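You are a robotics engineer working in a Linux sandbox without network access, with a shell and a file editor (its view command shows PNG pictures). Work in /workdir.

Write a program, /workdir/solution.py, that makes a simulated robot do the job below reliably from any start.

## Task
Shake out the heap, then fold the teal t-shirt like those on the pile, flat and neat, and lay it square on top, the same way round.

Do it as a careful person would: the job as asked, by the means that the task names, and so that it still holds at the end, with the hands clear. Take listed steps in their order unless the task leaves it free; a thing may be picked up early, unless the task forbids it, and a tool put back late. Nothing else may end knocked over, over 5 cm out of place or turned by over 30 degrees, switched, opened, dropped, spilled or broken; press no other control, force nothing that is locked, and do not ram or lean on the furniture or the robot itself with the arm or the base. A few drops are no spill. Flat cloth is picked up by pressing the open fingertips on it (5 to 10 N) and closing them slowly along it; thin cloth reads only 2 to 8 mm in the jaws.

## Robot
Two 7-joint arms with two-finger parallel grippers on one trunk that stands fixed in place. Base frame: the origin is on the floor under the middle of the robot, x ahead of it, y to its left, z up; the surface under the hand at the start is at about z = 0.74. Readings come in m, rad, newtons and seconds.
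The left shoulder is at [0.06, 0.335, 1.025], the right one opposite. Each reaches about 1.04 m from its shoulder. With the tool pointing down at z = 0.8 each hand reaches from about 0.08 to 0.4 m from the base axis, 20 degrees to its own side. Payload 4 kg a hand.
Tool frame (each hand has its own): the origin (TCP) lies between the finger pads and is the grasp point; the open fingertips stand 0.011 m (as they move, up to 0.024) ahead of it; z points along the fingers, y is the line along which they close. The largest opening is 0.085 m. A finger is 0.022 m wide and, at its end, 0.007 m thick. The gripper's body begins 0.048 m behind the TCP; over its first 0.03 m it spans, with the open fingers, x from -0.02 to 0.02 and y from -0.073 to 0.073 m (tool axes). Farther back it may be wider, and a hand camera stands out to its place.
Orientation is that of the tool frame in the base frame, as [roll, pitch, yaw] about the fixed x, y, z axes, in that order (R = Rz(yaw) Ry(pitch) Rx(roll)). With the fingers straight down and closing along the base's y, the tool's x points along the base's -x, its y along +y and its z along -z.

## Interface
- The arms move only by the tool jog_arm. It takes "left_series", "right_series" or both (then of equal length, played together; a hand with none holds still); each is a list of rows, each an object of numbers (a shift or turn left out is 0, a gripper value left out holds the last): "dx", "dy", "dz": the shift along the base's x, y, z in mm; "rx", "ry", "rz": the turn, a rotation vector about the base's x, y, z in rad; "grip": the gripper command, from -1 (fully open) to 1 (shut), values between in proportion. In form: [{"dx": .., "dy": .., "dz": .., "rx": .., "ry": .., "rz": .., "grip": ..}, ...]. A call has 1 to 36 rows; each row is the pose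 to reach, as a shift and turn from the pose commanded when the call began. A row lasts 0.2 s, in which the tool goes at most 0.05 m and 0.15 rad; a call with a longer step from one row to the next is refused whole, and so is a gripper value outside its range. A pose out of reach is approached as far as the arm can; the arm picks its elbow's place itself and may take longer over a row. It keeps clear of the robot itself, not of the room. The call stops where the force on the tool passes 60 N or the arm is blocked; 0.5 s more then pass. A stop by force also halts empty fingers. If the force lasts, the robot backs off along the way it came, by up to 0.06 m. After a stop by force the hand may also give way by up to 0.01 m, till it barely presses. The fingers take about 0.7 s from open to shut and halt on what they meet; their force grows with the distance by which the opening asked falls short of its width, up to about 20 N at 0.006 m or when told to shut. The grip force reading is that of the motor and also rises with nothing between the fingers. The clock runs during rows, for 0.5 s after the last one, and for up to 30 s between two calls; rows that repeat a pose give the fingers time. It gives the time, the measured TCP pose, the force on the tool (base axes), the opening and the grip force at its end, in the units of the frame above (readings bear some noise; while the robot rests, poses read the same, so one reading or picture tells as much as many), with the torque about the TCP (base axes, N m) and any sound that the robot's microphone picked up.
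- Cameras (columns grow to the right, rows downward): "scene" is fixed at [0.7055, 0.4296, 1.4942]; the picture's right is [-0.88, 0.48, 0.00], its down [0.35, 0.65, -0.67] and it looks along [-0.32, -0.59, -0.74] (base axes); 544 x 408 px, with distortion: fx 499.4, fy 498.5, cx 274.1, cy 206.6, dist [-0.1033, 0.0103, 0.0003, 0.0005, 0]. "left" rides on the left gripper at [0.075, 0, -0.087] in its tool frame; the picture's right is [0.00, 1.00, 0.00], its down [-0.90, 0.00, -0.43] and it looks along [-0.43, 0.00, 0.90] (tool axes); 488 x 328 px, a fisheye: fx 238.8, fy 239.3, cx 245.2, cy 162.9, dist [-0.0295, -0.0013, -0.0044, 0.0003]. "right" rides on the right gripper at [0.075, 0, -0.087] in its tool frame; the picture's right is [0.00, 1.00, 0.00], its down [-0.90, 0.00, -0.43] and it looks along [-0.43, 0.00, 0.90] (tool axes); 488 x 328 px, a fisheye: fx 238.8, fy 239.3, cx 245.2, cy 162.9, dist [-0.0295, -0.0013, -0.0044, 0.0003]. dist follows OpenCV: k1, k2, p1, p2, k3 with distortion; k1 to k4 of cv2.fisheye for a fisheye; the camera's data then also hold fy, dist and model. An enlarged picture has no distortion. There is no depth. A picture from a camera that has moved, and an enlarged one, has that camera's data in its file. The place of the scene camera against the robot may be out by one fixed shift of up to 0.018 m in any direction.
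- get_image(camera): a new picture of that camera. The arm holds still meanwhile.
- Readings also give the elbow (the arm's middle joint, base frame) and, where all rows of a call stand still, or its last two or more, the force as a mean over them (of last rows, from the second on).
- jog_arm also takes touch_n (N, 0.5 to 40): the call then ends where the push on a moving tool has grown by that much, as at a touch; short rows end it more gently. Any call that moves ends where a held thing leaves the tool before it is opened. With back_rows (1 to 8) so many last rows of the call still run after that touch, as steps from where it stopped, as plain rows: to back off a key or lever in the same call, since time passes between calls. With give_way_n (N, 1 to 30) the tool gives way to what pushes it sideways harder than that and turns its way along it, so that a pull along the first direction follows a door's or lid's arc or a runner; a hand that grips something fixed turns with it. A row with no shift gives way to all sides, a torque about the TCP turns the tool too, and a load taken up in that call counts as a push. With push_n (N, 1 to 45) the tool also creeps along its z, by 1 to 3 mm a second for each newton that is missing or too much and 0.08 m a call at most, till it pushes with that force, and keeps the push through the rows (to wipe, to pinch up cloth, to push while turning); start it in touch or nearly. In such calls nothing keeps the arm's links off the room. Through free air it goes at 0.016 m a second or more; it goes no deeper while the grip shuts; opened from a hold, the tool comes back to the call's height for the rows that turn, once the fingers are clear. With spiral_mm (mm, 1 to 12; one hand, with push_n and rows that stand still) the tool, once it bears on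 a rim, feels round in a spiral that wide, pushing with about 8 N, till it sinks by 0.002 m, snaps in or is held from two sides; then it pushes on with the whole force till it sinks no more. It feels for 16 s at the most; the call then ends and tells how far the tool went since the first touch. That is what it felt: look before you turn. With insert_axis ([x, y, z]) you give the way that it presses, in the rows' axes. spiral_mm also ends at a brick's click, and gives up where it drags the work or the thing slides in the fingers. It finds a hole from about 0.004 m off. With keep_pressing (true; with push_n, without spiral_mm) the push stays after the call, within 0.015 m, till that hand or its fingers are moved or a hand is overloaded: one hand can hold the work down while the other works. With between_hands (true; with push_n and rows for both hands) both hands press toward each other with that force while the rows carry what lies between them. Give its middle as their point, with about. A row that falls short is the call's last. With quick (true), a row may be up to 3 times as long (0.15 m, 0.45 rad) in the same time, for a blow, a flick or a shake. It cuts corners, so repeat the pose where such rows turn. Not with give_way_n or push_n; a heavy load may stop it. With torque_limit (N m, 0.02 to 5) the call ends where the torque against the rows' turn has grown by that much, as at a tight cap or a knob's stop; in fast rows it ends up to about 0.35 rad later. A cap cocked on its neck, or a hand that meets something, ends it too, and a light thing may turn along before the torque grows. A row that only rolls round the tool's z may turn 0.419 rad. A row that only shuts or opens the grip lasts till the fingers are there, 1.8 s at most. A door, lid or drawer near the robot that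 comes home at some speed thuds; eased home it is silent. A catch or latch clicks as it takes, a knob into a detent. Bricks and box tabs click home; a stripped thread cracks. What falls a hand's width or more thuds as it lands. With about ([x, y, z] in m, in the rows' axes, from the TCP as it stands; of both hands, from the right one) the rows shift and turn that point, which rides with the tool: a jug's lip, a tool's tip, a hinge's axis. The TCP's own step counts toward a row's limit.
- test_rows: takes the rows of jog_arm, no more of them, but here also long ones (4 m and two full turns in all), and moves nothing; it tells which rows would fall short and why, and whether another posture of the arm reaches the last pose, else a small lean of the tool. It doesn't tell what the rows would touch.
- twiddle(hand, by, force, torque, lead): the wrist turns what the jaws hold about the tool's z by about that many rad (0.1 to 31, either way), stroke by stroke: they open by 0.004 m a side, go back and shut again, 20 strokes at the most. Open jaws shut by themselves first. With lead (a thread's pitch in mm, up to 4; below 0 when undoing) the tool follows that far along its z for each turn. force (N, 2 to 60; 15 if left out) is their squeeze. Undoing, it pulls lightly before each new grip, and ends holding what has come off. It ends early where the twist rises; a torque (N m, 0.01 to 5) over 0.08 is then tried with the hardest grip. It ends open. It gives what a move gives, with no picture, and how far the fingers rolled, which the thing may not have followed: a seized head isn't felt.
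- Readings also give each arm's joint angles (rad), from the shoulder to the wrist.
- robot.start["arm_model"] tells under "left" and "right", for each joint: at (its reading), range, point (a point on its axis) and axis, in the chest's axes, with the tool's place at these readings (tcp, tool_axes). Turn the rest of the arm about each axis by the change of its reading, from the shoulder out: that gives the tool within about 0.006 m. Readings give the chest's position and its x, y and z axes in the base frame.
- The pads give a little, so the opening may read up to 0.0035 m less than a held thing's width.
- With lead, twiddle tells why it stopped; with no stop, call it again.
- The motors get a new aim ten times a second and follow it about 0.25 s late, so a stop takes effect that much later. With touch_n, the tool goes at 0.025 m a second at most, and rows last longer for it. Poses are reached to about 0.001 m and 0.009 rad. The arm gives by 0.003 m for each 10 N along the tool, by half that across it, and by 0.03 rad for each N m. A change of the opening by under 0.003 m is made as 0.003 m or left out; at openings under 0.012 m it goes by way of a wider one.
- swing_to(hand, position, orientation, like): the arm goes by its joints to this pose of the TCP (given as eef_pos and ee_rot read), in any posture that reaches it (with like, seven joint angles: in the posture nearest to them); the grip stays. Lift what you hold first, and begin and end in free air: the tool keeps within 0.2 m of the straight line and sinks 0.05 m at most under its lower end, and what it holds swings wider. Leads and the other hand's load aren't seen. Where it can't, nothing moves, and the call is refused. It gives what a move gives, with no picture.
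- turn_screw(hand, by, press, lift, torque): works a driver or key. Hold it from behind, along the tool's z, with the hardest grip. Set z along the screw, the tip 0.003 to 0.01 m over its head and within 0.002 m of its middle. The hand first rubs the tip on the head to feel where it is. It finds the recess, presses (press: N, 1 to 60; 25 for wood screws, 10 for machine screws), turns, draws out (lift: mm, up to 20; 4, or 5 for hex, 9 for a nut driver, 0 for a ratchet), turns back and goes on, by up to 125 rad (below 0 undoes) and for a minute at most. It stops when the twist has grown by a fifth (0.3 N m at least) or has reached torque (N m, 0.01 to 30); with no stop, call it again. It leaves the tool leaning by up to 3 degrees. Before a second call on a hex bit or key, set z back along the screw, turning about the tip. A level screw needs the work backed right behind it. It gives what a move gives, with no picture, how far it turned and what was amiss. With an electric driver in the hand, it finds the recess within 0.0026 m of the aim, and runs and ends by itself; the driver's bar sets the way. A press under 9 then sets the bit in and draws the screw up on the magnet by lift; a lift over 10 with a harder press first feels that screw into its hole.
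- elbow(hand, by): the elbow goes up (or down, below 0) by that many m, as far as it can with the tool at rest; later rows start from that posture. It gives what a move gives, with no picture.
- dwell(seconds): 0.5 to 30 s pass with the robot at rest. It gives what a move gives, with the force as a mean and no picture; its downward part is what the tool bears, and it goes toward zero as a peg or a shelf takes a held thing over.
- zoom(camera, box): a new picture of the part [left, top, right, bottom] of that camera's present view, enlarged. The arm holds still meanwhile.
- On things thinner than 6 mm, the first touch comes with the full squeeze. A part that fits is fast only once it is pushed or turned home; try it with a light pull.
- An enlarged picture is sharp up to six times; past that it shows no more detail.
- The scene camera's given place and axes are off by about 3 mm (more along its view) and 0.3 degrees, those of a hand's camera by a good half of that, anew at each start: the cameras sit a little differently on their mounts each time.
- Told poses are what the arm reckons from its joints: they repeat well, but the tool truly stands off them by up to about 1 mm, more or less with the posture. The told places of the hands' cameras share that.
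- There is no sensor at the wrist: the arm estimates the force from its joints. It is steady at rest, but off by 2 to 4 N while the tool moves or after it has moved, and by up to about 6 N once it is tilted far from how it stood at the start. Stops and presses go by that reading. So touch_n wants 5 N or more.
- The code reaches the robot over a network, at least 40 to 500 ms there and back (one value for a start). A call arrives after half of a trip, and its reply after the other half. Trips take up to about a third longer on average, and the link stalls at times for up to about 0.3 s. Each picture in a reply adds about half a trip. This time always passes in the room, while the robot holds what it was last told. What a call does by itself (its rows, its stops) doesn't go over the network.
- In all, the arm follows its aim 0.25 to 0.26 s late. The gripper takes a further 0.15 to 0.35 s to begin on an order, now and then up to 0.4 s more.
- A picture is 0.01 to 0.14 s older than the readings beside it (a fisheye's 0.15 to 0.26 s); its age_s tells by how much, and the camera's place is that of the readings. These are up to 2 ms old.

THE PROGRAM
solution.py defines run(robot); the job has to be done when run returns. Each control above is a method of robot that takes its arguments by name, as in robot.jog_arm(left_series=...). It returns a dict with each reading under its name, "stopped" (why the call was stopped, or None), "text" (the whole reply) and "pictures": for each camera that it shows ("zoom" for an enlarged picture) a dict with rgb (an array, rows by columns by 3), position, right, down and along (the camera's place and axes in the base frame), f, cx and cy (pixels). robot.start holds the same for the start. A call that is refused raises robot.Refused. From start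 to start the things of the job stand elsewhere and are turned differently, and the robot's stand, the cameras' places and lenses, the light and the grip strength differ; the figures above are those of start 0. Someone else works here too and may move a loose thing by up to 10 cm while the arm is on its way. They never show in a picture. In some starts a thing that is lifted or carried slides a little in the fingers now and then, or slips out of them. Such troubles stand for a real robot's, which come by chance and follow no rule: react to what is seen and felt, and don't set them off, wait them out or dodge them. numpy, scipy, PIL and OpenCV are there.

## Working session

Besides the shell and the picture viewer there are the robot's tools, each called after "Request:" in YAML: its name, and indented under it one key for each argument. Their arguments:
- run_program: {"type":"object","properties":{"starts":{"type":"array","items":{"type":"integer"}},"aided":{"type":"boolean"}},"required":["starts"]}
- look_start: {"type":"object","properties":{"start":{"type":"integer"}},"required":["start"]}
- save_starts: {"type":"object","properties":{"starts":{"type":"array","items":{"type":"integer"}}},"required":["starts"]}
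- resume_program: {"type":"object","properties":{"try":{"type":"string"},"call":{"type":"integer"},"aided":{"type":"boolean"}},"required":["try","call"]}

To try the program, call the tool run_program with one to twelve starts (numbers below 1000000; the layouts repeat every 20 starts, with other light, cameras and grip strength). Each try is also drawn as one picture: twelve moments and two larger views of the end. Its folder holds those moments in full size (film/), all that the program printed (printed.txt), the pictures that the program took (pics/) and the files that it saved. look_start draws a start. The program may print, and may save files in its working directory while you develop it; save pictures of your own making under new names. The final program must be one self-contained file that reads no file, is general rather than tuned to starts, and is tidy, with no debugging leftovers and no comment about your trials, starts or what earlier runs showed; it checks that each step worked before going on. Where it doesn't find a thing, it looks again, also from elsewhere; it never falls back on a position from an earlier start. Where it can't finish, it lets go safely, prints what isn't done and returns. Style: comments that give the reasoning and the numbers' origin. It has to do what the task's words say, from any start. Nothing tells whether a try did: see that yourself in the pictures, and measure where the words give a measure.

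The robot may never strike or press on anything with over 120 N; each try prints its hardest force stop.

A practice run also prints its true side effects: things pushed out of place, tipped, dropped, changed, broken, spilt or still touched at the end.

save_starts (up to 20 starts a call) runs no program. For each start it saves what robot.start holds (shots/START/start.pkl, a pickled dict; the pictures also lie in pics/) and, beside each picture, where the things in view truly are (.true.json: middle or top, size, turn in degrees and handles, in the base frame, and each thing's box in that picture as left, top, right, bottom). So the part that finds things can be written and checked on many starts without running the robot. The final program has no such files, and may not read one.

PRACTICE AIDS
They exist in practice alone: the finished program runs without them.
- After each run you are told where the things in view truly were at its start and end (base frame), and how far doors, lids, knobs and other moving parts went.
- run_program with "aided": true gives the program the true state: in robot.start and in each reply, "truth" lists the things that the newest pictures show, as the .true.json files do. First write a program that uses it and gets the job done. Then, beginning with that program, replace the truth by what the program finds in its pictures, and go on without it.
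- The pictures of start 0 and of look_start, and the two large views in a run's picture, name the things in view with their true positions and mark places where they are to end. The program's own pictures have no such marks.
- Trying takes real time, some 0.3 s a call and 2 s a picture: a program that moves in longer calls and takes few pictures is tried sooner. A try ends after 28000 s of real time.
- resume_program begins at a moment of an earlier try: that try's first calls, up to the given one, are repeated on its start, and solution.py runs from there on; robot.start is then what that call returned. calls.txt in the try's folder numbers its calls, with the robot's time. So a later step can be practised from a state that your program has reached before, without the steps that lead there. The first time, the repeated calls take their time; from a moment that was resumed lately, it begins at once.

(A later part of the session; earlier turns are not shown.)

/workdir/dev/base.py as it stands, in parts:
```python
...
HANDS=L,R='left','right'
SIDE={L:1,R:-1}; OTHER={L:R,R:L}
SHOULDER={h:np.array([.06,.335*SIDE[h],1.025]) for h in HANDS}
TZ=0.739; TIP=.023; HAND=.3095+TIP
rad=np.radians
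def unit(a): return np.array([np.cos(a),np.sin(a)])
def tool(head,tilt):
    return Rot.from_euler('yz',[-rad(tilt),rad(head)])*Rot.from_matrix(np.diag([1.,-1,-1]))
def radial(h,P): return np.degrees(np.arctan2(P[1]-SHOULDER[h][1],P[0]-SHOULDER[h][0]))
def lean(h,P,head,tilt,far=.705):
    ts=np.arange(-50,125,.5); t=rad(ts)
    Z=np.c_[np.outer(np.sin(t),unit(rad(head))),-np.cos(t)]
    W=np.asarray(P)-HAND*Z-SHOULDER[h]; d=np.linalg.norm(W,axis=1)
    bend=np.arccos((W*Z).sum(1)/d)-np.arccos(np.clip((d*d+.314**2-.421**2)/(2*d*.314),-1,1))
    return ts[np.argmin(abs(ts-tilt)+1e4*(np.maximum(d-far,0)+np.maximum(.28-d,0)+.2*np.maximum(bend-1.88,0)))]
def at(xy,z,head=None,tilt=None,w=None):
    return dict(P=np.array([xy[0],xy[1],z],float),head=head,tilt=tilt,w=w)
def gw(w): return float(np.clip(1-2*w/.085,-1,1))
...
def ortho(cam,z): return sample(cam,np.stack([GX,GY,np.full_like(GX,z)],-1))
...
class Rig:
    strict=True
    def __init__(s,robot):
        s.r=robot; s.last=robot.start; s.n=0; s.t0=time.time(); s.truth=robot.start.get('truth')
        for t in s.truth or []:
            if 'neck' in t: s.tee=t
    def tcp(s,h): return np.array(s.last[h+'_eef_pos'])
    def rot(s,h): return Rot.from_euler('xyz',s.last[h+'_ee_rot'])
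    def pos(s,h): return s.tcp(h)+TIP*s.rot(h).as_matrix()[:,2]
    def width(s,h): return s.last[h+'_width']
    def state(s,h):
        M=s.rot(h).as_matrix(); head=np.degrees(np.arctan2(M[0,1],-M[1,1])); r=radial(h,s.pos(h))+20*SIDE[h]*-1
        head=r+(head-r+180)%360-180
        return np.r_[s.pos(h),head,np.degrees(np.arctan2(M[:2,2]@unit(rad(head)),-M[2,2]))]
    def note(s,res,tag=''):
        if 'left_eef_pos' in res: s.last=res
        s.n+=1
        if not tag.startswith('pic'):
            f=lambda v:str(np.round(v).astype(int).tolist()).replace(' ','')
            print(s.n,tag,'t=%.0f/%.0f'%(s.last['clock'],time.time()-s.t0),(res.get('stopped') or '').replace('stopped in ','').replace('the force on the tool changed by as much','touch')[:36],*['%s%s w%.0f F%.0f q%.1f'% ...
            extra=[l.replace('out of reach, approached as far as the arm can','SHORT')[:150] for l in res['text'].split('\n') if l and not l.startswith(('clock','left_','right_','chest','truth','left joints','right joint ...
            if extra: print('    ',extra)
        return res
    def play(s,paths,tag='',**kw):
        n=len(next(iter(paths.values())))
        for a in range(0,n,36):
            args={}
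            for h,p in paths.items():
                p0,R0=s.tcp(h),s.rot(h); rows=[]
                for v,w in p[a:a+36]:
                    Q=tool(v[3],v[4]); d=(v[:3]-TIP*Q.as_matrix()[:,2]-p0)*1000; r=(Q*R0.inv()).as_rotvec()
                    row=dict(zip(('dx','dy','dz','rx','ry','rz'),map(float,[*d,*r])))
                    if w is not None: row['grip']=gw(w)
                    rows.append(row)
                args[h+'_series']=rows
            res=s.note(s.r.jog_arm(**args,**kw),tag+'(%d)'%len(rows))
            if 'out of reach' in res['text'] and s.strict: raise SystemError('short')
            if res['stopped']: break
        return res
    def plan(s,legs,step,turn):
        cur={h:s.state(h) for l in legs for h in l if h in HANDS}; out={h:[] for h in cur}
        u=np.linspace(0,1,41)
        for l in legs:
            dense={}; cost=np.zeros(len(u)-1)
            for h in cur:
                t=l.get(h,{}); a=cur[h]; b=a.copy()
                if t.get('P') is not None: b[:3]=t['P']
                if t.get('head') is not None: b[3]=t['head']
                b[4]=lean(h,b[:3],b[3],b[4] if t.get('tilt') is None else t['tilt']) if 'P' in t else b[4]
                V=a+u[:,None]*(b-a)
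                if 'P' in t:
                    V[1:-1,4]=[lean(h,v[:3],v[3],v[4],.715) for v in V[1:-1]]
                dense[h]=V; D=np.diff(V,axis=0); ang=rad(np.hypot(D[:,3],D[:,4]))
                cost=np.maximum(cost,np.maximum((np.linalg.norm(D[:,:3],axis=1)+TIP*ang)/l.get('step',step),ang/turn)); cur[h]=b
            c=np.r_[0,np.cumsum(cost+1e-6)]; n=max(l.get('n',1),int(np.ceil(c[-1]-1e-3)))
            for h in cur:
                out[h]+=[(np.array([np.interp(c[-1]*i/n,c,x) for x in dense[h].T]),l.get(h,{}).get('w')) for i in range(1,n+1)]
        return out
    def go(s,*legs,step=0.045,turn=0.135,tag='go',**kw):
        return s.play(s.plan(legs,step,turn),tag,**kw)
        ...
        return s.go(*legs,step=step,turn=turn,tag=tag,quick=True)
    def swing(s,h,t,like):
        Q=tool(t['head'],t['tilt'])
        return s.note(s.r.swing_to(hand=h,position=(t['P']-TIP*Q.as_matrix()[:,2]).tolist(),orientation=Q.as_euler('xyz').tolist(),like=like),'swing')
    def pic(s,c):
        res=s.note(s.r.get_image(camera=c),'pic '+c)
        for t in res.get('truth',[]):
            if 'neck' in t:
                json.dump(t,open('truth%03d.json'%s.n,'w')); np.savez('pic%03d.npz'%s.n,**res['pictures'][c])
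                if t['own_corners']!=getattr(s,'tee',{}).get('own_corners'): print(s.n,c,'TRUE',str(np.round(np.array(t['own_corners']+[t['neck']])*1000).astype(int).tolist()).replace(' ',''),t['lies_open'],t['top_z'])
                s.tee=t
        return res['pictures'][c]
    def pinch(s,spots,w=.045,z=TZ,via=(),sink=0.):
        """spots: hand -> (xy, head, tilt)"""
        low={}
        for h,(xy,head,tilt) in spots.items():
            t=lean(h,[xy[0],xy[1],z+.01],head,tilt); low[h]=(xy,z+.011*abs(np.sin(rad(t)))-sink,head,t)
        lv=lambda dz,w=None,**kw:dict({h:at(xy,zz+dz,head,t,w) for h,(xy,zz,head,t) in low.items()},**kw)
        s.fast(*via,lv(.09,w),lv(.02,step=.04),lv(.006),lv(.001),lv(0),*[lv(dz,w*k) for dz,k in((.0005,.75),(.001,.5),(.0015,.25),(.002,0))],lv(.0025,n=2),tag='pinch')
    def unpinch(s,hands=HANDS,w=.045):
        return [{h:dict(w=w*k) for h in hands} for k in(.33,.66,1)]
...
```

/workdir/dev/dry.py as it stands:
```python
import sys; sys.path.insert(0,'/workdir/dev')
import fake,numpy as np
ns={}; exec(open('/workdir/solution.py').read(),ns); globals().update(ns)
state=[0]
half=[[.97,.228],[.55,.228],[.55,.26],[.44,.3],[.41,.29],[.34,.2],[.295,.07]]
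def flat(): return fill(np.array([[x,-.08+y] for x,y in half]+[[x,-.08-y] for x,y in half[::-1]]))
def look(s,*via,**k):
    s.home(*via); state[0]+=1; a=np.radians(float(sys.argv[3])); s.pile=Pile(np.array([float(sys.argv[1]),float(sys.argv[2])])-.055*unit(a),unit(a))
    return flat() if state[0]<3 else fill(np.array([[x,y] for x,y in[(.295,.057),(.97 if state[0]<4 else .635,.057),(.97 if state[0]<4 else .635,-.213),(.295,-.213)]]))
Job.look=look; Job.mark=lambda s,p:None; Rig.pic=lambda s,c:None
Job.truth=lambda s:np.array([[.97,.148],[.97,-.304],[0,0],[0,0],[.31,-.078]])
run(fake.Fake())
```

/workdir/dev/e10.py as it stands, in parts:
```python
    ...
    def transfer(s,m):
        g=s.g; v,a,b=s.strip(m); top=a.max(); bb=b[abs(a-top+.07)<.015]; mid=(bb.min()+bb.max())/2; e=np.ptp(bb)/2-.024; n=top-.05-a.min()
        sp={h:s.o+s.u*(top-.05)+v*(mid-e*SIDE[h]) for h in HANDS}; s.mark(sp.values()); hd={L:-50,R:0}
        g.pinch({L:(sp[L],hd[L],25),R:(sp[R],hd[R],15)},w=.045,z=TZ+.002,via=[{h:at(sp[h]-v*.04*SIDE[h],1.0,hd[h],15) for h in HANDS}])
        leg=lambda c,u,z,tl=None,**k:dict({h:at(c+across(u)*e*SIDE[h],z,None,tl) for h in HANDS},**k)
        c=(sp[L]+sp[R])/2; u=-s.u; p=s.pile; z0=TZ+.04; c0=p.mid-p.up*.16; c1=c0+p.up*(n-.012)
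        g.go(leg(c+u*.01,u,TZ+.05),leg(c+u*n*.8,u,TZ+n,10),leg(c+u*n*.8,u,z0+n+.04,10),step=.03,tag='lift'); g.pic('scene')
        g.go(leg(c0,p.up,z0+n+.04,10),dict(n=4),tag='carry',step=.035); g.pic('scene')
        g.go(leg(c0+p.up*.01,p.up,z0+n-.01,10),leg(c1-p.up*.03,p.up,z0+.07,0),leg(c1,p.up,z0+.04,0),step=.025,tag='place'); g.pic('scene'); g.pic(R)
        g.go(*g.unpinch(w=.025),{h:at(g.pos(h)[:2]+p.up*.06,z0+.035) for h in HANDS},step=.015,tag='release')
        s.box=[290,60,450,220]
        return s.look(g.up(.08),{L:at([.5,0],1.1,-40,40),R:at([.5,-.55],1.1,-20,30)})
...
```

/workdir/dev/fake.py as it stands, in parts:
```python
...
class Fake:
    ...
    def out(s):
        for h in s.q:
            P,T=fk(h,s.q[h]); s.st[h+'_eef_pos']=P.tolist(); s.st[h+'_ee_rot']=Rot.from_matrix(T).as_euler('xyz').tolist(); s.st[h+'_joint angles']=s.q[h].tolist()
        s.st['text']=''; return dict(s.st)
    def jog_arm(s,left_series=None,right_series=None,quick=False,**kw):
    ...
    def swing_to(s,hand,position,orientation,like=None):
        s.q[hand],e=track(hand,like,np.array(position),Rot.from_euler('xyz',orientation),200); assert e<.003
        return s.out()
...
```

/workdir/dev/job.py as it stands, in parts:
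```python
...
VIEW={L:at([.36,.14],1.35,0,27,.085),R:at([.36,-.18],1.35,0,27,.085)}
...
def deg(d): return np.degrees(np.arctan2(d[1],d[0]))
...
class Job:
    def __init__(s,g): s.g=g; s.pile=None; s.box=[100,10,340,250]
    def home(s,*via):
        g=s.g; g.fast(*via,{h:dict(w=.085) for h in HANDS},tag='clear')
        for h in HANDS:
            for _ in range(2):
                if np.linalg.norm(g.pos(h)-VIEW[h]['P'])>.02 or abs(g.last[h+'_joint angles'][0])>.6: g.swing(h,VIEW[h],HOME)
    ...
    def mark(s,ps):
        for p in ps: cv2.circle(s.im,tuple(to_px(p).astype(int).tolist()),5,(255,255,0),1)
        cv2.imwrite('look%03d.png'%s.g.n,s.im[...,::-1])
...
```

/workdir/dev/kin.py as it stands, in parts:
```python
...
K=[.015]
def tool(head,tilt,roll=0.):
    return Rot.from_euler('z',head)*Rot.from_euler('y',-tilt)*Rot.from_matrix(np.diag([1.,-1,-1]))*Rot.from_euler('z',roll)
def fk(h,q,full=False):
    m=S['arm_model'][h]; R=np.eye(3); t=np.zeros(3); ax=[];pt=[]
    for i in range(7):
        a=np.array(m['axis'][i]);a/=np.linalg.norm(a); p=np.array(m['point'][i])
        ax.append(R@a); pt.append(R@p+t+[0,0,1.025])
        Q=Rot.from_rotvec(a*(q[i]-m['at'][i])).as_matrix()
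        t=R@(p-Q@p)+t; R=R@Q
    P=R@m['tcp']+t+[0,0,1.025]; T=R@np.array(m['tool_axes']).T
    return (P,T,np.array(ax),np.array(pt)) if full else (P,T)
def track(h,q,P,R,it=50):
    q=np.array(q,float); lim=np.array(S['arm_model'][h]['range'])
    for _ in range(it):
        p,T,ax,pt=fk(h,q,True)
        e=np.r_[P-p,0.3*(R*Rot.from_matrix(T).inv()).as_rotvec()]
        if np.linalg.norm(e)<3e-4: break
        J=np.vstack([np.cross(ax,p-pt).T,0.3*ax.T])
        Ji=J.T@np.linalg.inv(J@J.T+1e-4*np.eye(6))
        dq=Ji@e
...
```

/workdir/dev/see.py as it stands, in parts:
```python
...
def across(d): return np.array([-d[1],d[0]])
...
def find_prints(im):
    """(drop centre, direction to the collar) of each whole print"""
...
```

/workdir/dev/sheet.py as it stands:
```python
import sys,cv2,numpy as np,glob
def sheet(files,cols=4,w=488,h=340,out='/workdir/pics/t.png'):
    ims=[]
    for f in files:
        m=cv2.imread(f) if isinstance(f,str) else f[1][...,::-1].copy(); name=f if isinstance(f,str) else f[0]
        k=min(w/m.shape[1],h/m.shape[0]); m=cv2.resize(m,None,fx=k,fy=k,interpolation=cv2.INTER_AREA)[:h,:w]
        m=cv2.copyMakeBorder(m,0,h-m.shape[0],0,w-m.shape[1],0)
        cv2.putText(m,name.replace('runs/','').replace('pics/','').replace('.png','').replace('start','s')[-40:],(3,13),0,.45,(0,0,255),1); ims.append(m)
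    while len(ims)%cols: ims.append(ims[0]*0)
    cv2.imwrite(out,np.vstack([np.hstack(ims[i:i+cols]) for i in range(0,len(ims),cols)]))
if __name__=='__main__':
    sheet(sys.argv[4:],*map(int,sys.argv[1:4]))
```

```bash
cd /workdir; python3 - <<'E'
s=open('dev/e10.py').read()
s=s.replace("hd={L:-50,R:0}","hd={L:-55,R:0}").replace("leg=lambda c,u,z,tl=None,**k:dict({h:at(c+across(u)*e*SIDE[h],z,None,tl) for h in HANDS},**k)","leg=lambda c,u,z,tl=None,hd={},**k:dict({h:at(c+across(u)*e*SIDE[h],z,hd.get(h),tl) for h in HANDS},**k)")
s=s.replace("leg(c0,p.up,z0+n+.04,10),dict(n=4)","leg(c0,p.up,z0+n+.04,10,{L:-78,R:-25}),dict(n=4)").replace("leg(c1-p.up*.03,p.up,z0+.07,0)","leg(c1-p.up*.03,p.up,z0+.07,0,{L:-60,R:-10})")
s=s.replace("{h:at(g.pos(h)[:2]+p.up*.06,z0+.035) for h in HANDS}","{h:at(g.pos(h)[:2]+p.up*{L:.01,R:.06}[h],z0+.035) for h in HANDS}")
open('dev/e10.py','w').write(s)
E
cat dev/base.py dev/see.py dev/job.py dev/e10.py > solution.py; cd /tmp/w;  python3 /workdir/dev/dry.py .452 -.637 -6 | cut -c1-130 | grep -v swing | tail -9
```

```text
23 lift(17) t=48/1  l[576,32,1109,-55,10] w85 F0 q0.4 r[576,-190,1109,0,10] w85 F0 q0.1
      gap 0.09 low 0.97 q1 [ 0.4 -1. ] [1.2 0. ] 
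24 carry(22) t=53/1  l[304,-510,1109,-78,48] w85 F0 q1.2 r[281,-731,1109,-25,10] w85 F0 q-1.0
      gap 0.09 low 0.80 q1 [ 1. -1.] [ 1.2 -0.7] 
25 place(20) t=57/1  l[581,-539,819,-60,78] w85 F0 q1.0 r[558,-760,819,-10,0] w85 F0 q-0.7
      gap 0.18 low 0.80 q1 [ 0.9 -0.7] [ 1.  -0.6] <<<<<<
26 release(8) t=59/1  l[591,-540,814,-60,78] w85 F0 q0.9 r[617,-766,814,-10,2] w85 F0 q-0.6
      gap 0.18 low 0.88 q1 [ 0.9 -0.7] [ 1.  -0.4] 
27 clear(9) t=62/1  l[500,0,1100,-40,40] w85 F0 q0.9 r[500,-550,1100,-20,30] w85 F0 q-0.4
```

Request:
resume_program:
  try: "012_start10"
  call: 27
  aided: true

```text
start 10: the program ran to its end; ended at 227 s after 49 calls; force stops 0; side effects: none; picture: runs/013_start10/film.png
truly, at the start (base frame, m): teal t-shirt middle [0.498, -0.122, 0.78], its own corners (two of the hem, then the upper outer ends) [[0.372, -0.118, 0.742], [0.519, -0.111, 0.741], [0.4, -0.244, 0.741], [0.42, -0.058, 0.741]], the middle of its top edge [0.633, -0.152, 0.743], 13% lying open
truly, at the end (base frame, m): teal t-shirt middle [0.392, -0.607, 0.781], its own corners (two of the hem, then the upper outer ends) [[0.258, -0.623, 0.801], [0.498, -0.829, 0.769], [0.282, -0.55, 0.807], [0.576, -0.4, 0.759]], the middle of its top edge [0.267, -0.405, 0.742], 40% lying open
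53/165  l[700,172,1148,0,50] w85 F0 q0.1 r[421,-180,979,60,45] w85 F-1 q1.9
20 swing t=158/170  l[360,140,1351,0,27] w85 F1 q0.1 r[421,-180,979,60,45] w85 F-0 q1.9
21 swing t=163/174  l[360,140,1350,0,27] w85 F0 q0.1 r[360,-180,1350,0,27] w85 F-2 q-0.1
22 left TRUE [[977,132,743],[968,-161,754],[446,-93,749],[412,210,739],[315,-72,750]] 0.73 0.778
  t 0.03: -0.224..0.152  t 0.13: -0.236..0.146  t 0.23: -0.239..0.143  t 0.33: -0.239..0.137  t 0.43: -0.267..0.135  t 0.53: -0.288..0.134  t 0.63: -0.184..0.126 len -0.022 0.673
25 pinch(21) t=170/205  l[984,122,750,-15,48] w2 F3 q0.1 r[975,-202,750,10,42] w2 F2 q0.0
26 raise(15) t=174/230  l[597,123,980,-15,40] w2 F1 q0.2 r[592,-201,979,10,40] w2 F-1 q0.1
27 scene TRUE [[584,127,977],[568,-172,958],[446,-93,749],[412,209,738],[315,-72,750]] 0.42 0.988
28 half(19) t=180/267  l[339,124,764,-15,14] w30 F1 q0.9 r[338,-200,764,10,7] w30 F-0 q0.4
29 clear(5) t=184/278  l[419,120,1000,-20,15] w85 F1 q-0.0 r[420,-280,1001,20,15] w85 F-1 q-0.4
30 swing t=187/281  l[360,140,1350,0,27] w85 F1 q0.2 r[419,-280,1001,20,15] w85 F-1 q-0.4
31 swing t=191/285  l[360,140,1350,0,27] w85 F1 q0.2 r[360,-180,1350,0,27] w85 F-2 q-0.1
32 left TRUE [[315,133,766],[336,-166,755],[430,-92,749],[403,211,731],[300,-68,748]] 0.38 0.785
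  t 0.43: -0.265..0.153  t 0.53: -0.282..0.150  t 0.63: -0.222..0.144 len 0.341 0.687
35 pinch(18) t=198/328  l[334,144,746,-55,11] w0 F4 q0.4 r[335,-196,747,0,6] w4 F8 q0.5
36 lift(17) t=202/361  l[573,144,1115,-55,10] w0 F0 q0.6 r[570,-201,1112,0,10] w3 F-3 q0.0
37 scene TRUE [[406,-141,784],[547,-208,1079],[431,-104,750],[422,206,746],[297,-75,743]] 0.36 1.139
38 carry(23) t=207/405  l[310,-444,1115,-78,39] w0 F1 q1.3 r[274,-783,1115,-25,10] w3 F-1 q-1.2
39 scene TRUE [[238,-601,796],[252,-780,1082],[278,-538,804],[577,-400,759],[273,-395,746]] 0.38 1.142
40 place(19) t=212/442  l[593,-475,820,-60,53] w0 F1 q1.0 r[556,-814,819,-10,0] w3 F0 q-0.8
41 scene TRUE [[266,-623,807],[532,-822,832],[283,-550,807],[576,-400,759],[267,-405,742]] 0.39 0.842
43 release(8) t=215/464  l[602,-476,813,-60,55] w25 F2 q1.0 r[616,-820,813,-10,9] w25 F-1 q-0.8
44 clear(8) t=218/467  l[500,0,1100,-40,40] w85 F2 q1.2 r[499,-551,1100,-20,30] w85 F-2 q-0.6
45 swing t=223/471  l[360,140,1350,0,27] w85 F2 q0.0 r[499,-551,1100,-20,30] w85 F-2 q-0.6
46 swing t=227/474  l[360,140,1350,0,27] w85 F2 q0.1 r[360,-180,1350,0,27] w85 F-1 q-0.1
47 left TRUE [[258,-623,801],[498,-829,769],[282,-550,807],[576,-400,759],[267,-405,742]] 0.4 0.834
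```

```bash
cd /workdir; r=$(ls -d runs/013*); python3 dev/sheet.py 4 420 400 $(ls $r/pics/*zoom*.png | tail -4) $(ls $r/pics/*scene*.png | tail -4)
```

```text
(no output)
```

View /workdir/pics/t.png

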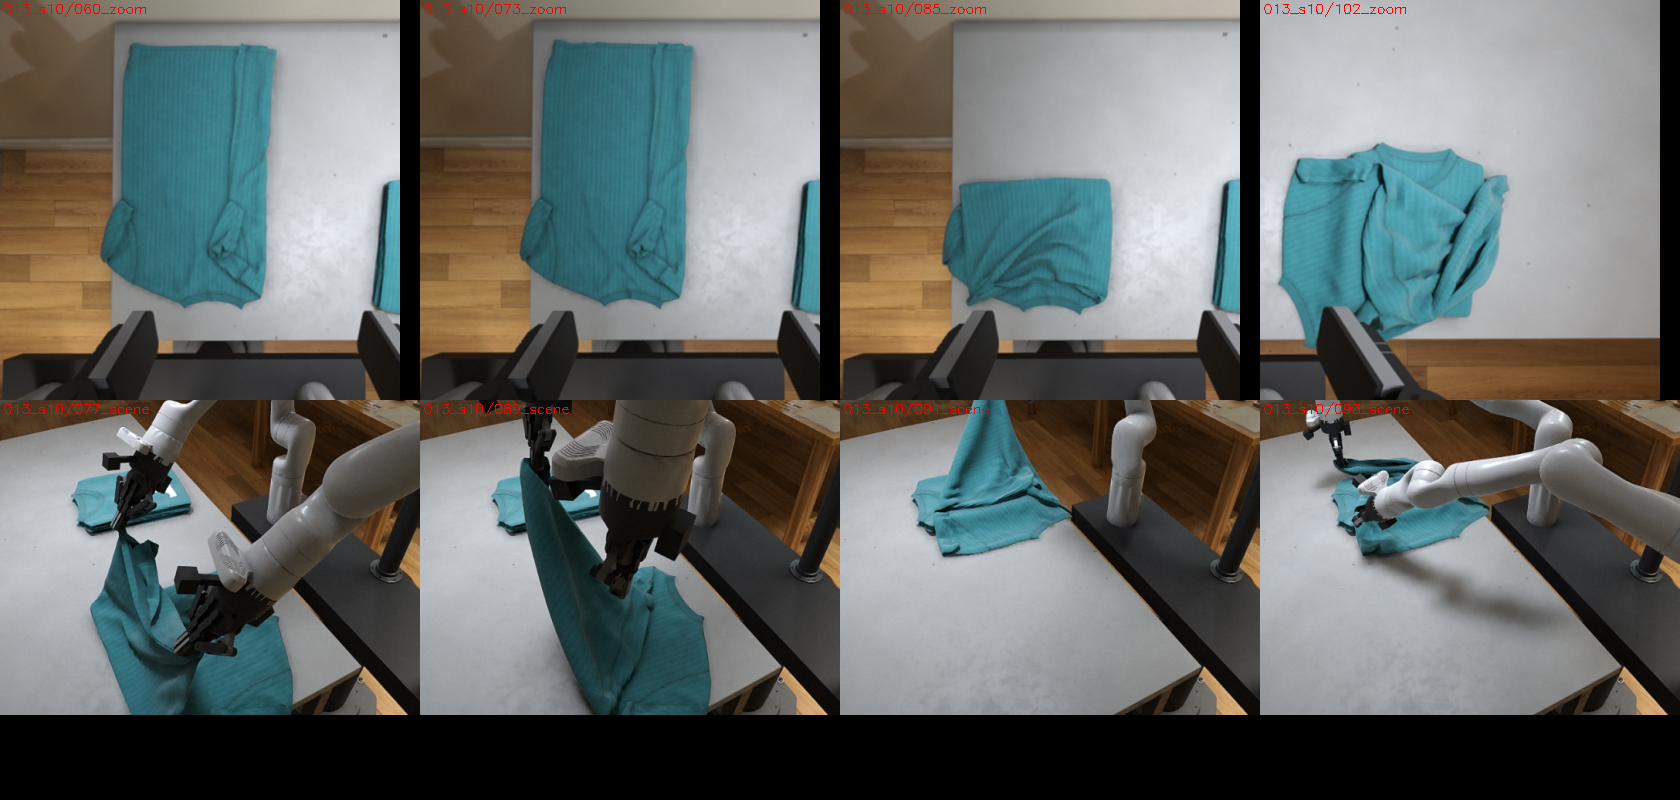

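```bash
cd /workdir; head -26 runs/013_start10/printed.txt | cut -c1-210
```

```text
1 clear(1) t=103/1  l[360,140,1350,0,27] w85 F-0 q0.0 r[360,-180,1350,0,27] w85 F-2 q-0.1
frame [ 0.972 -0.078] [-1.     0.003] 0.679
flap {'left': np.float64(0.14096295881621956), 'right': np.float64(0.0694581641418015)}
5 pinch(21) t=113/38  l[444,-359,751,-80,45] w3 F3 q0.8 r[966,-287,749,3,38] w3 F-0 q-0.0
6 raise(8) t=115/61  l[441,-237,883,-80,53] w3 F0 q0.6 r[970,-228,817,3,39] w3 F1 q0.1
7 scene TRUE [[973,148,742],[970,-238,807],[441,-229,856],[409,210,740],[309,-76,742]] 0.79 0.891
8 fold(12) t=119/94  l[441,-83,754,-80,58] w25 F6 q0.5 r[969,-152,751,3,43] w25 F0 q0.2
9 clear(8) t=123/108  l[421,20,977,-60,45] w85 F2 q0.6 r[700,-338,1150,0,50] w85 F-0 q-0.3
10 swing t=131/115  l[359,140,1350,0,27] w85 F1 q0.2 r[700,-338,1150,0,50] w85 F-0 q-0.3
11 swing t=136/119  l[360,140,1350,0,27] w85 F0 q0.2 r[360,-180,1351,0,27] w85 F-0 q-0.1
12 left TRUE [[976,146,742],[967,-168,754],[446,-94,749],[412,210,739],[311,-73,747]] 0.74 0.778
  t 0.03: -0.230..0.158  t 0.13: -0.240..0.148  t 0.23: -0.239..0.145  t 0.33: -0.239..0.137  t 0.43: -0.265..0.135  t 0.53: -0.290..0.136  t 0.63: -0.188..0.128 len -0.018 0.673
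flap {'left': np.float64(0.06016274598182891), 'right': np.float64(0.10498917004419439)}
15 pinch(21) t=144/129  l[919,133,900,-10,46] w30 F2 q0.0 r[418,81,869,75,22] w30 F-1 q3.1
     ['right hand SHORT: row 9 (row 9: joint 1 at its end (1 is at the shoulder); short by 0.02 m and 0.035 rad)']
16 raise(10) t=144/130  l[932,129,875,-10,47] w30 F0 q0.0 r[419,81,869,74,22] w30 F-1 q3.1
     ['right hand SHORT: row 1 (row 1: joint 1 at its end (1 is at the shoulder); short by 0.025 m and 0.035 rad)']
18 fold(14) t=149/158  l[975,5,751,-10,58] w25 F4 q0.4 r[410,-36,752,74,42] w25 F0 q2.5
19 clear(8) t=153/165  l[700,172,1148,0,50] w85 F0 q0.1 r[421,-180,979,60,45] w85 F-1 q1.9
20 swing t=158/170  l[360,140,1351,0,27] w85 F1 q0.1 r[421,-180,979,60,45] w85 F-0 q1.9
21 swing t=163/174  l[360,140,1350,0,27] w85 F0 q0.1 r[360,-180,1350,0,27] w85 F-2 q-0.1
22 left TRUE [[977,132,743],[968,-161,754],[446,-93,749],[412,210,739],[315,-72,750]] 0.73 0.778
  t 0.03: -0.224..0.152  t 0.13: -0.236..0.146  t 0.23: -0.239..0.143  t 0.33: -0.239..0.137  t 0.43: -0.267..0.135  t 0.53: -0.288..0.134  t 0.63: -0.184..0.126 len -0.022 0.673
25 pinch(21) t=170/205  l[984,122,750,-15,48] w2 F3 q0.1 r[975,-202,750,10,42] w2 F2 q0.0
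26 raise(15) t=174/230  l[597,123,980,-15,40] w2 F1 q0.2 r[592,-201,979,10,40] w2 F-1 q0.1
27 scene TRUE [[584,127,977],[568,-172,958],[446,-93,749],[412,209,738],[315,-72,750]] 0.42 0.988
```

```bash
cd /workdir; python3 - <<'E'
s=open('dev/base.py').read()
s=s.replace('''def tool(head,tilt):
    return Rot.from_euler('yz',[-rad(tilt),rad(head)])*Rot.from_matrix(np.diag([1.,-1,-1]))''','''def tool(head,tilt,roll=0.):
    return Rot.from_euler('zyz',[rad(roll),-rad(tilt),rad(head)])*Rot.from_matrix(np.diag([1.,-1,-1]))
def norm(v): return v/np.linalg.norm(v)
def swivel_axes(h,W):
    n=norm(W-SHOULDER[h]); up=norm([0,0,1]-n*n[2]); return n,up,np.cross(up,n)*SIDE[h]
def chain(m,q):
    M=np.eye(3); t=np.array([0,0,1.025]); ax=[];pt=[]
    for a,p,q0,qi in zip(np.array(m['axis']),np.array(m['point']),m['at'],q):
        ax.append(M@a); pt.append(M@p+t); Q=Rot.from_rotvec(a*(qi-q0)).as_matrix(); t=t+M@(p-Q@p); M=M@Q
    return M@m['tcp']+t,Rot.from_matrix(M@np.array(m['tool_axes']).T),np.array(ax),np.array(pt)
def posture(m,h,P,Q,swivel):
    z=Q.as_matrix()[:,2]; W=P-HAND*z; n,up,out=swivel_axes(h,W); d=min(np.linalg.norm(W-SHOULDER[h]),.73)
    a=(.421**2+d*d-.314**2)/(2*d); E=SHOULDER[h]+n*a+np.sqrt(.421**2-a*a)*(up*np.cos(rad(swivel))+out*np.sin(rad(swivel)))
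    q=np.array([-.3,.9,-.8,1.4,.7,1.3,-.6])
    for _ in range(60):
        p,T,ax,pt=chain(m,q); e=np.r_[P-TIP*z-p,.3*(Q*T.inv()).as_rotvec(),.4*(E-pt[3])]
        J=np.vstack([np.cross(ax,p-pt).T,.3*ax.T,.4*np.cross(ax,pt[3]-pt).T*(np.arange(7)<3)])
        dq=np.linalg.solve(J.T@J+1e-3*np.eye(7),J.T@e); q+=dq*min(1,.15/(abs(dq).max()+1e-9))
    return (q+np.pi)%(2*np.pi)-np.pi''')
s=s.replace('''def at(xy,z,head=None,tilt=None,w=None):
    return dict(P=np.array([xy[0],xy[1],z],float),head=head,tilt=tilt,w=w)''','''def at(xy,z,head=None,tilt=None,w=None,roll=None):
    return dict(P=np.array([xy[0],xy[1],z],float),head=head,tilt=tilt,w=w,roll=roll)''')
s=s.replace('''    def state(s,h):
        M=s.rot(h).as_matrix(); head=np.degrees(np.arctan2(M[0,1],-M[1,1])); r=radial(h,s.pos(h))+20*SIDE[h]*-1
        head=r+(head-r+180)%360-180
        return np.r_[s.pos(h),head,np.degrees(np.arctan2(M[:2,2]@unit(rad(head)),-M[2,2]))]
''','''    def state(s,h):
        if h not in s.ang:
            M=s.rot(h).as_matrix(); head=np.degrees(np.arctan2(M[0,1],-M[1,1])); r=radial(h,s.pos(h))+20*SIDE[h]*-1
            head=r+(head-r+180)%360-180
            s.ang[h]=np.r_[head,np.degrees(np.arctan2(M[:2,2]@unit(rad(head)),-M[2,2])),0]
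        return np.r_[s.pos(h),s.ang[h]]
    def swivel(s,h):
        n,up,out=swivel_axes(h,s.pos(h)-HAND*s.rot(h).as_matrix()[:,2]); e=s.last[h+'_elbow']-SHOULDER[h]
        return np.degrees(np.arctan2(e@out,e@up))
''')
s=s.replace("s.r=robot; s.last=robot.start;","s.r=robot; s.last=robot.start; s.ang={};")
s=s.replace('''*['%s%s w%.0f F%.0f q%.1f'%(h[0],f(s.state(h)*[1e3,1e3,1e3,1,1]),s.last[h+'_width']*1000,s.last[h+'_contact_force'][2],s.last[h+'_joint angles'][0]) for h in HANDS]''','''*['%s%s w%.0f F%.0f q%.1f s%.0f'%(h[0],f(s.state(h)[:5]*[1e3,1e3,1e3,1,1]),s.last[h+'_width']*1000,s.last[h+'_contact_force'][2],s.last[h+'_joint angles'][0],s.swivel(h)) for h in HANDS]''')
s=s.replace("Q=tool(v[3],v[4]); d=","Q=tool(*v[3:]); d=")
s=s.replace('''            res=s.note(s.r.jog_arm(**args,**kw),tag+'(%d)'%len(rows))
''','''            res=s.r.jog_arm(**args,**kw); s.last=res
            for h,p in paths.items():
                s.ang[h]=min((v for v,w in p[a:a+36][::-1]),key=lambda v:round((tool(*v[3:])*s.rot(h).inv()).magnitude(),1)+round(np.linalg.norm(v[:3]-s.pos(h)),2))[3:]
            s.note(res,tag+'(%d)'%len(rows))
''')
s=s.replace('''                if t.get('head') is not None: b[3]=t['head']
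''','''                if t.get('head') is not None: b[3]=t['head']; b[5]=0
                if t.get('roll') is not None: b[5]=t['roll']
''')
s=s.replace("ang=rad(np.hypot(D[:,3],D[:,4]))","Q=tool(*V[:,3:].T); ang=(Q[1:]*Q[:-1].inv()).magnitude()")
s=s.replace("return Rot.from_euler('zyz',[rad(roll),-rad(tilt),rad(head)])*","return Rot.from_euler('zyz',rad(np.stack(np.broadcast_arrays(roll,-tilt,head),-1)))*")
s=s.replace('''    def swing(s,h,t,like):
        Q=tool(t['head'],t['tilt'])
        return s.note(s.r.swing_to(hand=h,position=(t['P']-TIP*Q.as_matrix()[:,2]).tolist(),orientation=Q.as_euler('xyz').tolist(),like=like),'swing')''','''    def swing(s,h,t,swivel=45):
        ang=np.r_[t['head'],lean(h,t['P'],t['head'],t['tilt']),t['roll'] or 0]; Q=tool(*ang); like=posture(s.r.start['arm_model'][h],h,t['P'],Q,swivel)
        res=s.r.swing_to(hand=h,position=(t['P']-TIP*Q.as_matrix()[:,2]).tolist(),orientation=Q.as_euler('xyz').tolist(),like=like.tolist()); s.ang[h]=ang
        if abs(like-res[h+'_joint angles']).max()>.3: print('   LIKE',like.round(1),np.round(res[h+'_joint angles'],1))
        return s.note(res,'' if s.hush else 'swing')''')
s=s.replace("    strict=True\n","    strict=True; hush=True\n").replace("if not tag.startswith('pic'):","if tag and not tag.startswith('pic'):")
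s=s.replace("if extra: print('    ',extra)","extra=[l for l in extra if 'stops so far' not in l]\n            if extra: print('    ',extra)")
open('dev/base.py','w').write(s)
j=open('dev/job.py').read()
a=j.index("        for h in HANDS:\n            for _ in range(2)"); b=j.index("    def look(")
j=j[:a]+"        for h in HANDS: g.swing(h,VIEW[h],55)\n"+j[b:]
j=j.replace("    def home(s,*via):","    def ready(s,poses,swivel=35):\n        for h,t in poses.items(): s.g.swing(h,t,swivel)\n    def home(s,*via):")
open('dev/job.py','w').write(j)
f=open('dev/fake.py').read()
f=f.replace("s.st[h+'_joint angles']=s.q[h].tolist()","s.st[h+'_joint angles']=s.q[h].tolist(); s.st[h+'_elbow']=fk(h,s.q[h],True)[3][3].tolist()")
open('dev/fake.py','w').write(f)
open('dev/e11.py','w').write('''    def chest(s,z):
        best=[]
        for c in s.cams: best+=[p for p in find_prints(ortho(c,z)) if z>TZ+.03 or np.linalg.norm(p[0]-s.pile.drop)>.15]
        print('prints',[(p[0].round(3).tolist(),round(deg(p[1]),1)) for p in best])
        s.u=norm(sum(p[1] for p in best)); s.o=np.mean([p[0] for p in best],0)+s.u*.227; s.v=across(s.u)
        print('frame',s.o.round(3),round(deg(s.u),1))
    def pt(s,t,b): return s.o-s.u*t+s.v*b
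    def tent(s):
        g=s.g; sp={h:s.pt(.352,.2*SIDE[h]) for h in HANDS}; s.mark(sp.values()); hd={h:deg(s.u)-90*SIDE[h] for h in HANDS}
        s.ready({h:at(sp[h],.9,hd[h],0) for h in HANDS})
        g.pinch({h:(sp[h],hd[h],0) for h in HANDS},w=.03); y=-.06
        leg=lambda x,z,d=.39,tl=0,**k:dict({h:at([x,y+d/2*SIDE[h]],z,-90*SIDE[h]+tl*0,0) for h in HANDS},**k)
        leg=lambda x,z,tl,d=.39,**k:dict({h:at([x,y+d/2*SIDE[h]],z,0,tl,roll=-90*SIDE[h]) for h in HANDS},**k)
        for h in HANDS: g.ang[h]=np.r_[0,0,g.ang[h][0]]
        g.go(g.up(.03),leg(.72,TZ+.375,15),dict(n=3),step=.035,tag='lift'); g.pic('scene')
        g.go(leg(.68,TZ+.33,10),leg(.37,TZ+.045,-10),leg(.335,TZ+.015,-10),*g.unpinch(w=.025),step=.03,tag='half')
        return s.look(g.up(.08))
    def right_side(s):
        g=s.g; W=.142; sp={L:s.pt(.325,-W),R:s.pt(.062,-W)}; s.mark(sp.values()); hd=deg(s.u); n=.325-.062+.004
        s.ready({R:at(sp[R],.9,hd,0),L:at(sp[L],.88,hd,0)},{L:35,R:50})
        g.pinch({h:(sp[h],hd,0) for h in HANDS},w=.03,z=TZ+.001)
        g.ang[L]=np.r_[-80,0,g.ang[L][0]+80]
        p=s.pile; pv=across(p.up); near=p.mid-p.up*(.325-.172); top=TZ+.04
        leg=lambda c,u,z,tl,**k:dict({L:at(c,z,-80,tl,roll=deg(u)+80),R:at(c+u*n,z,deg(u),0)},**k)
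        g.go(leg(sp[L]+s.v*.01,s.u,TZ+.04,0),leg(sp[L]+s.v*.17,s.u,TZ+.24,-10),dict(n=2),step=.035,tag='raise'); g.pic('scene')
        b=max(-.17,(-.57-near[1])/pv[1]); print('stop at',b)
        g.go(leg(near+pv*.26,p.up,top+.05,10),leg(near+pv*.15,p.up,top+.03,20),leg(near+pv*b,p.up,top+.025,20),step=.025,tag='drag'); g.pic('scene')
        g.go(*g.unpinch([L],w=.025),g.up(.08,[L]),{L:at([.4,-.1],1.0,-50,30)},tag='let go')
        c=(b-.17)/2
        g.go({R:at(near+p.up*n+pv*c,top+.02)},*g.unpinch([R],w=.025),step=.02,tag='on')
        s.look(g.up(.08,[R]))
        for t,b0 in((0,b),(n,c)):
            a=near+p.up*t+pv*(b0+.02); hd=deg(p.up)-70*(t==0)*0
            s.ready({R:at(a,.92,hd,0)})
            g.pinch({R:(a,hd,0)},w=.03,z=top+.001)
            g.go(g.up(.012,[R]),{R:at(near+p.up*t+pv*-.15,top+.018)},*g.unpinch([R],w=.025),step=.02,tag='walk')
            s.look(g.up(.08,[R]))
    def left_side(s):
        g=s.g; W=.135; top=TZ+.04; p=s.pile; pv=across(p.up); sp={L:s.pt(.322,W-.01),R:s.pt(.062,W)}; s.mark(sp.values()); hd=deg(s.u)
        s.ready({R:at(sp[R],.93,hd,0),L:at(sp[L],.9,hd-75,35)})
        g.pinch({R:(sp[R],hd,0),L:(sp[L],hd-75,30)},w=.03,z=top+.001)
        to={L:p.mid-p.up*.15+pv*.115,R:p.mid+p.up*.113+pv*.127}
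        leg=lambda c,u,z,tl,**k:dict({L:at(c[L]-pv*u*.55,top+z*.7,None,tl),R:at(c[R]-pv*u,top+z)},**k)
        g.go(leg(sp,.01,.04,40),leg(sp,.17,.23,75),dict(n=2),step=.03,tag='raise'); g.pic('scene')
        g.go(leg(to,.15,.19,75),leg(to,.04,.06,70),leg(to,0,.03,60),*g.unpinch(w=.025),step=.022,tag='fold')
        s.look(g.up(.08))
def run(robot):
    j=Job(Rig(robot)); g=j.g; g.strict=False
    j.look(); j.chest(TZ+.004); print('pile',j.pile.mid,deg(j.pile.up)); j.tent(); j.chest(TZ+.012); j.box=[230,20,430,220]; j.right_side(); j.chest(TZ+.06); j.left_side()
''')
j=open('dev/job.py').read()
j=j.replace("s.g.swing(h,t,swivel)","s.g.swing(h,t,swivel[h] if isinstance(swivel,dict) else swivel)")
open('dev/job.py','w').write(j)
d=open('dev/dry.py').read()
d=d.replace("run(fake.Fake())",'''def chest(s,z):
    s.u=np.array([1.,0]); s.o=np.array([[.86,-.06],[.69,-.06]][state[0]>1])
    if z>TZ+.03: s.u=s.pile.up; s.o=s.pile.mid+s.u*.172-across(s.u)*.03
    s.v=across(s.u)
Job.chest=chest
run(fake.Fake())''')
open('dev/dry.py','w').write(d)
E
cat dev/base.py dev/see.py dev/job.py dev/e11.py > solution.py; cd /tmp/w;  python3 /workdir/dev/dry.py .452 -.637 -6 | cut -c1-130 | awk '/gap/{g=$0;next}{print $0, g; g=""}' | sed 's/w85 F0//g; s/  */ /g'; sed -n 18,27p /workdir/runs/011_start10/calls.txt | tr '\n' '|'
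```

```text
1 clear(1) t=1/0 l[415,198,1098,-180,0] q0.1 s6 r[442,-126,1032,180,0] q0.0 s18 gap 0.23 low 0.97 q1 [0.1 0. ] [0.1 0. ] 
pile [ 0.452 -0.637] -6.000000000000001 
6 pinch(12) t=4/0 l[508,140,742,-90,0] q0.0 s28 r[508,-260,742,90,0] q-0.3 s29 gap 0.18 low 0.84 q1 [-0.1 -0.4] [ 0. -0.3] 
7 lift(16) t=8/0 l[720,135,1114,0,20] q0.2 s28 r[720,-255,1114,0,16] q-0.1 s35 gap 0.17 low 0.88 q1 [ 0. -0.3] [ 0.2 -0.1] 
8 half(23) t=13/1 l[335,135,754,0,-10] q0.2 s16 r[335,-255,754,0,-10] q-0.2 s19 gap 0.17 low 0.86 q1 [ 0.1 -0.3] [ 0.2 -0.1] 
9 clear(2) t=14/1 l[335,135,834,0,-10] q0.2 s16 r[335,-255,834,0,-10] q-0.3 s19 gap 0.17 low 0.94 q1 [ 0.2 -0.3] [ 0.2 -0.3] 
14 pinch(12) t=17/1 l[365,-202,743,0,0] q0.8 s24 r[628,-202,743,0,0] q-0.2 s40 gap 0.10 low 0.85 q1 [ 0.8 -0.2] [ 0.8 -0.2] 
15 raise(12) t=20/1 l[365,-32,979,-80,-10] q0.7 s15 r[632,-32,979,0,1] q0.3 s37 gap 0.03 low 0.87 q1 [ 0.7 -0.1] [0.8 0.3] <<<<<<
stop at 0.0512881067351072 
16 drag(26) t=26/1 l[305,-570,804,-80,45] q1.2 s12 r[571,-598,804,-6,0] q-0.7 s20 gap 0.03 low 0.86 q1 [ 0.7 -0.7] [1.2 0.2] <<<<<<
17 let go(17) t=30/1 l[400,-100,1000,-50,30] q0.7 s4 r[571,-598,804,-6,0] q-0.7 s20 gap 0.04 low 0.86 q1 [ 0.7 -0.7] [ 1.2 -0.7] <<<<<<
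18 on(9) t=32/1 l[400,-100,1000,-50,30] q0.7 s4 r[559,-708,799,-6,0] q-0.8 s19 gap 0.31 low 0.90 q1 [ 0.7 -0.8] [ 0.7 -0.7] 
19 clear(2) t=33/1 l[400,-100,1000,-50,30] q0.7 s4 r[559,-708,879,-6,0] q-0.8 s19 gap 0.31 low 0.97 q1 [ 0.7 -0.8] [ 0.7 -0.8] 
23 pinch(12) t=36/2 l[360,140,1350,0,28] q-0.1 s55 r[307,-550,783,-6,0] q-1.3 s26 gap 0.57 low 0.89 q1 [-0.1 -1.6] [-0.1 -1.3] 
24 walk(16) t=40/2 l[360,140,1350,0,28] q-0.1 s55 r[284,-770,797,-6,0] q-1.5 s27 gap 0.56 low 0.90 q1 [-0.1 -1.5] [-0.1 -1.3] 
25 clear(2) t=41/2 l[360,140,1350,0,28] q-0.1 s55 r[284,-770,877,-6,0] q-1.5 s27 gap 0.57 low 0.97 q1 [-0.1 -1.5] [-0.1 -1.5] 
29 pinch(12) t=44/2 l[360,140,1350,0,28] q-0.1 s55 r[561,-688,783,-6,0] q-0.9 s27 gap 0.57 low 0.89 q1 [-0.1 -0.9] [-0.1 -0.9] 
30 walk(10) t=46/2 l[360,140,1350,0,28] q-0.1 s55 r[550,-798,797,-6,0] q-0.9 s27 gap 0.57 low 0.90 q1 [-0.1 -0.9] [-0.1 -0.9] 
31 clear(2) t=47/2 l[360,140,1350,0,28] q-0.1 s55 r[550,-798,877,-6,0] q-0.9 s27 gap 0.57 low 0.97 q1 [-0.1 -0.9] [-0.1 -0.9] 
36 pinch(12) t=50/2 l[313,-527,789,-81,36] q1.1 s28 r[572,-544,783,-6,0] q-0.7 s27 gap 0.07 low 0.86 q1 [ 1.1 -0.8] [ 1.1 -0.7] 
37 raise(13) t=54/2 l[303,-620,940,-81,75] q1.2 s17 r[554,-713,1009,-6,0] q-0.8 s27 gap 0.08 low 0.87 q1 [ 1.1 -0.8] [ 1.2 -0.7] 
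38 fold(17) t=58/2 l[315,-507,800,-81,60] q1.0 s23 r[578,-523,809,-6,0] q-0.6 s17 gap 0.09 low 0.83 q1 [ 1. -0.8] [ 1.2 -0.6] 
39 clear(2) t=59/2 l[315,-507,880,-81,60] q1.0 s20 r[578,-523,889,-6,0] q-0.6 s17 gap 0.11 low 0.91 q1 [ 1. -0.6] [ 1. -0.6] 
18 71.2 s jog_arm|19 73.9 s jog_arm|20 83.2 s jog_arm|21 85.5 s jog_arm|22 89.0 s swing_to|23 93.5 s swing_to|24 93.6 s get_image|25 93.7 s get_image|26 93.8 s zoom|27 100.5 s jog_arm|
```

```bash
cd /workdir; sed -i 's/{L:35,R:50}/{L:35,R:65}/; s/TZ+.24,-10)/TZ+.23,5)/' dev/e11.py; cat dev/base.py dev/see.py dev/job.py dev/e11.py > solution.py; cd /tmp/w;  python3 /workdir/dev/dry.py .452 -.637 -6 | grep '<<<'
```

```text
(no output)
```

Request:
resume_program:
  try: "011_start10"
  call: 23
  aided: true

```text
start 10: the program ran to its end; ended at 287 s after 63 calls; force stops 0; side effects: none; picture: runs/014_start10/film.png
truly, at the start (base frame, m): teal t-shirt middle [0.498, -0.122, 0.78], its own corners (two of the hem, then the upper outer ends) [[0.372, -0.118, 0.742], [0.519, -0.111, 0.741], [0.4, -0.244, 0.741], [0.42, -0.058, 0.741]], the middle of its top edge [0.633, -0.152, 0.743], 13% lying open
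truly, at the end (base frame, m): teal t-shirt middle [0.453, -0.634, 0.799], its own corners (two of the hem, then the upper outer ends) [[0.508, -0.479, 0.741], [0.573, -0.699, 0.781], [0.478, -0.594, 0.78], [0.536, -0.618, 0.789]], the middle of its top edge [0.635, -0.648, 0.785], 29% lying open
[686,24,843]] 0.25 0.984
stop at 0.04621254647901632
24 drag(26) t=171/363  l[304,-570,803,-80,45] w2 F-0 q1.1 s38 r[571,-597,804,-6,0] w6 F-1 q-1.0 s62
25 scene TRUE [[608,-238,742],[582,-524,781],[481,-457,747],[562,-260,751],[646,-481,766]] 0.36 0.822
26 let go(17) t=176/408  l[401,-100,1001,-50,30] w25 F2 q0.2 s24 r[571,-598,804,-6,0] w6 F-1 q-1.0 s62
27 on(9) t=179/435  l[401,-100,1001,-50,30] w25 F1 q0.2 s24 r[559,-706,799,-6,0] w26 F-1 q-1.1 s64
28 clear(2) t=181/441  l[401,-100,1001,-50,30] w85 F-0 q0.2 s24 r[559,-706,880,-6,0] w85 F-0 q-1.0 s65
   LIKE [-0.1  0.4 -1.9  0.9  1.1  2.2 -1.1] [-0.3  0.2 -1.7  0.9  0.7  2.  -0.9]
31 left TRUE [[664,-355,743],[583,-629,781],[515,-514,781],[616,-368,751],[656,-606,764]] 0.36 0.815
35 pinch(12) t=198/486  l[360,140,1350,0,28] w85 F1 q-0.3 s26 r[306,-551,783,-6,0] w2 F2 q-1.4 s32
36 walk(15) t=202/523  l[360,140,1350,0,28] w85 F1 q-0.3 s26 r[284,-764,796,-6,0] w25 F-1 q-1.6 s42
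37 clear(2) t=204/529  l[360,140,1350,0,28] w85 F0 q-0.3 s23 r[285,-765,876,-6,0] w85 F-1 q-1.7 s43
   LIKE [-0.1  0.4 -1.9  0.9  1.1  2.2 -1.1] [-0.3  0.2 -1.6  0.9  0.7  2.  -0.9]
40 left TRUE [[498,-378,742],[570,-627,781],[458,-557,781],[464,-420,752],[628,-580,784]] 0.34 0.828
44 pinch(12) t=223/622  l[360,140,1350,0,28] w85 F1 q-0.3 s25 r[562,-685,788,-6,0] w8 F7 q-0.9 s32
45 walk(10) t=226/654  l[360,140,1350,0,28] w85 F1 q-0.3 s25 r[547,-794,792,-6,0] w25 F-1 q-0.9 s35
46 clear(2) t=227/667  l[360,140,1350,0,28] w85 F1 q-0.3 s24 r[547,-794,872,-6,0] w85 F-1 q-0.9 s35
   LIKE [-0.1  0.4 -1.9  0.9  1.1  2.2 -1.1] [-0.3  0.2 -1.6  0.9  0.7  2.  -0.9]
49 left TRUE [[578,-464,742],[571,-704,781],[478,-594,780],[521,-480,767],[624,-709,781]] 0.32 0.833
prints [([0.381, -0.7], np.float64(-5.1)), ([0.39, -0.687], np.float64(-5.4))]
frame [ 0.612 -0.715] -5.3
54 pinch(12) t=265/906  l[302,-560,791,-80,42] w2 F1 q1.1 s33 r[563,-575,785,-5,0] w7 F3 q-0.8 s32
55 raise(13) t=268/945  l[293,-653,939,-80,75] w2 F2 q1.3 s4 r[543,-743,1007,-5,1] w4 F-2 q-0.9 s37
56 scene TRUE [[506,-470,748],[571,-703,781],[478,-594,781],[536,-650,814],[618,-784,895]] 0.25 1.016
57 fold(18) t=274/1011  l[315,-502,801,-80,60] w25 F1 q1.2 s-1 r[578,-518,809,-5,1] w25 F-2 q-0.7 s31
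58 clear(2) t=275/1019  l[315,-503,881,-80,60] w85 F2 q1.2 s5 r[578,-518,889,-5,1] w85 F-1 q-0.7 s31
   LIKE [-0.1  0.4 -1.9  0.9  1.1  2.2 -1.1] [-0.3  0.2 -1.7  0.9  0.7  2.  -0.9]
61 left TRUE [[508,-479,741],[573,-699,781],[478,-594,780],[536,-618,789],[635,-648,785]] 0.29 0.847
```

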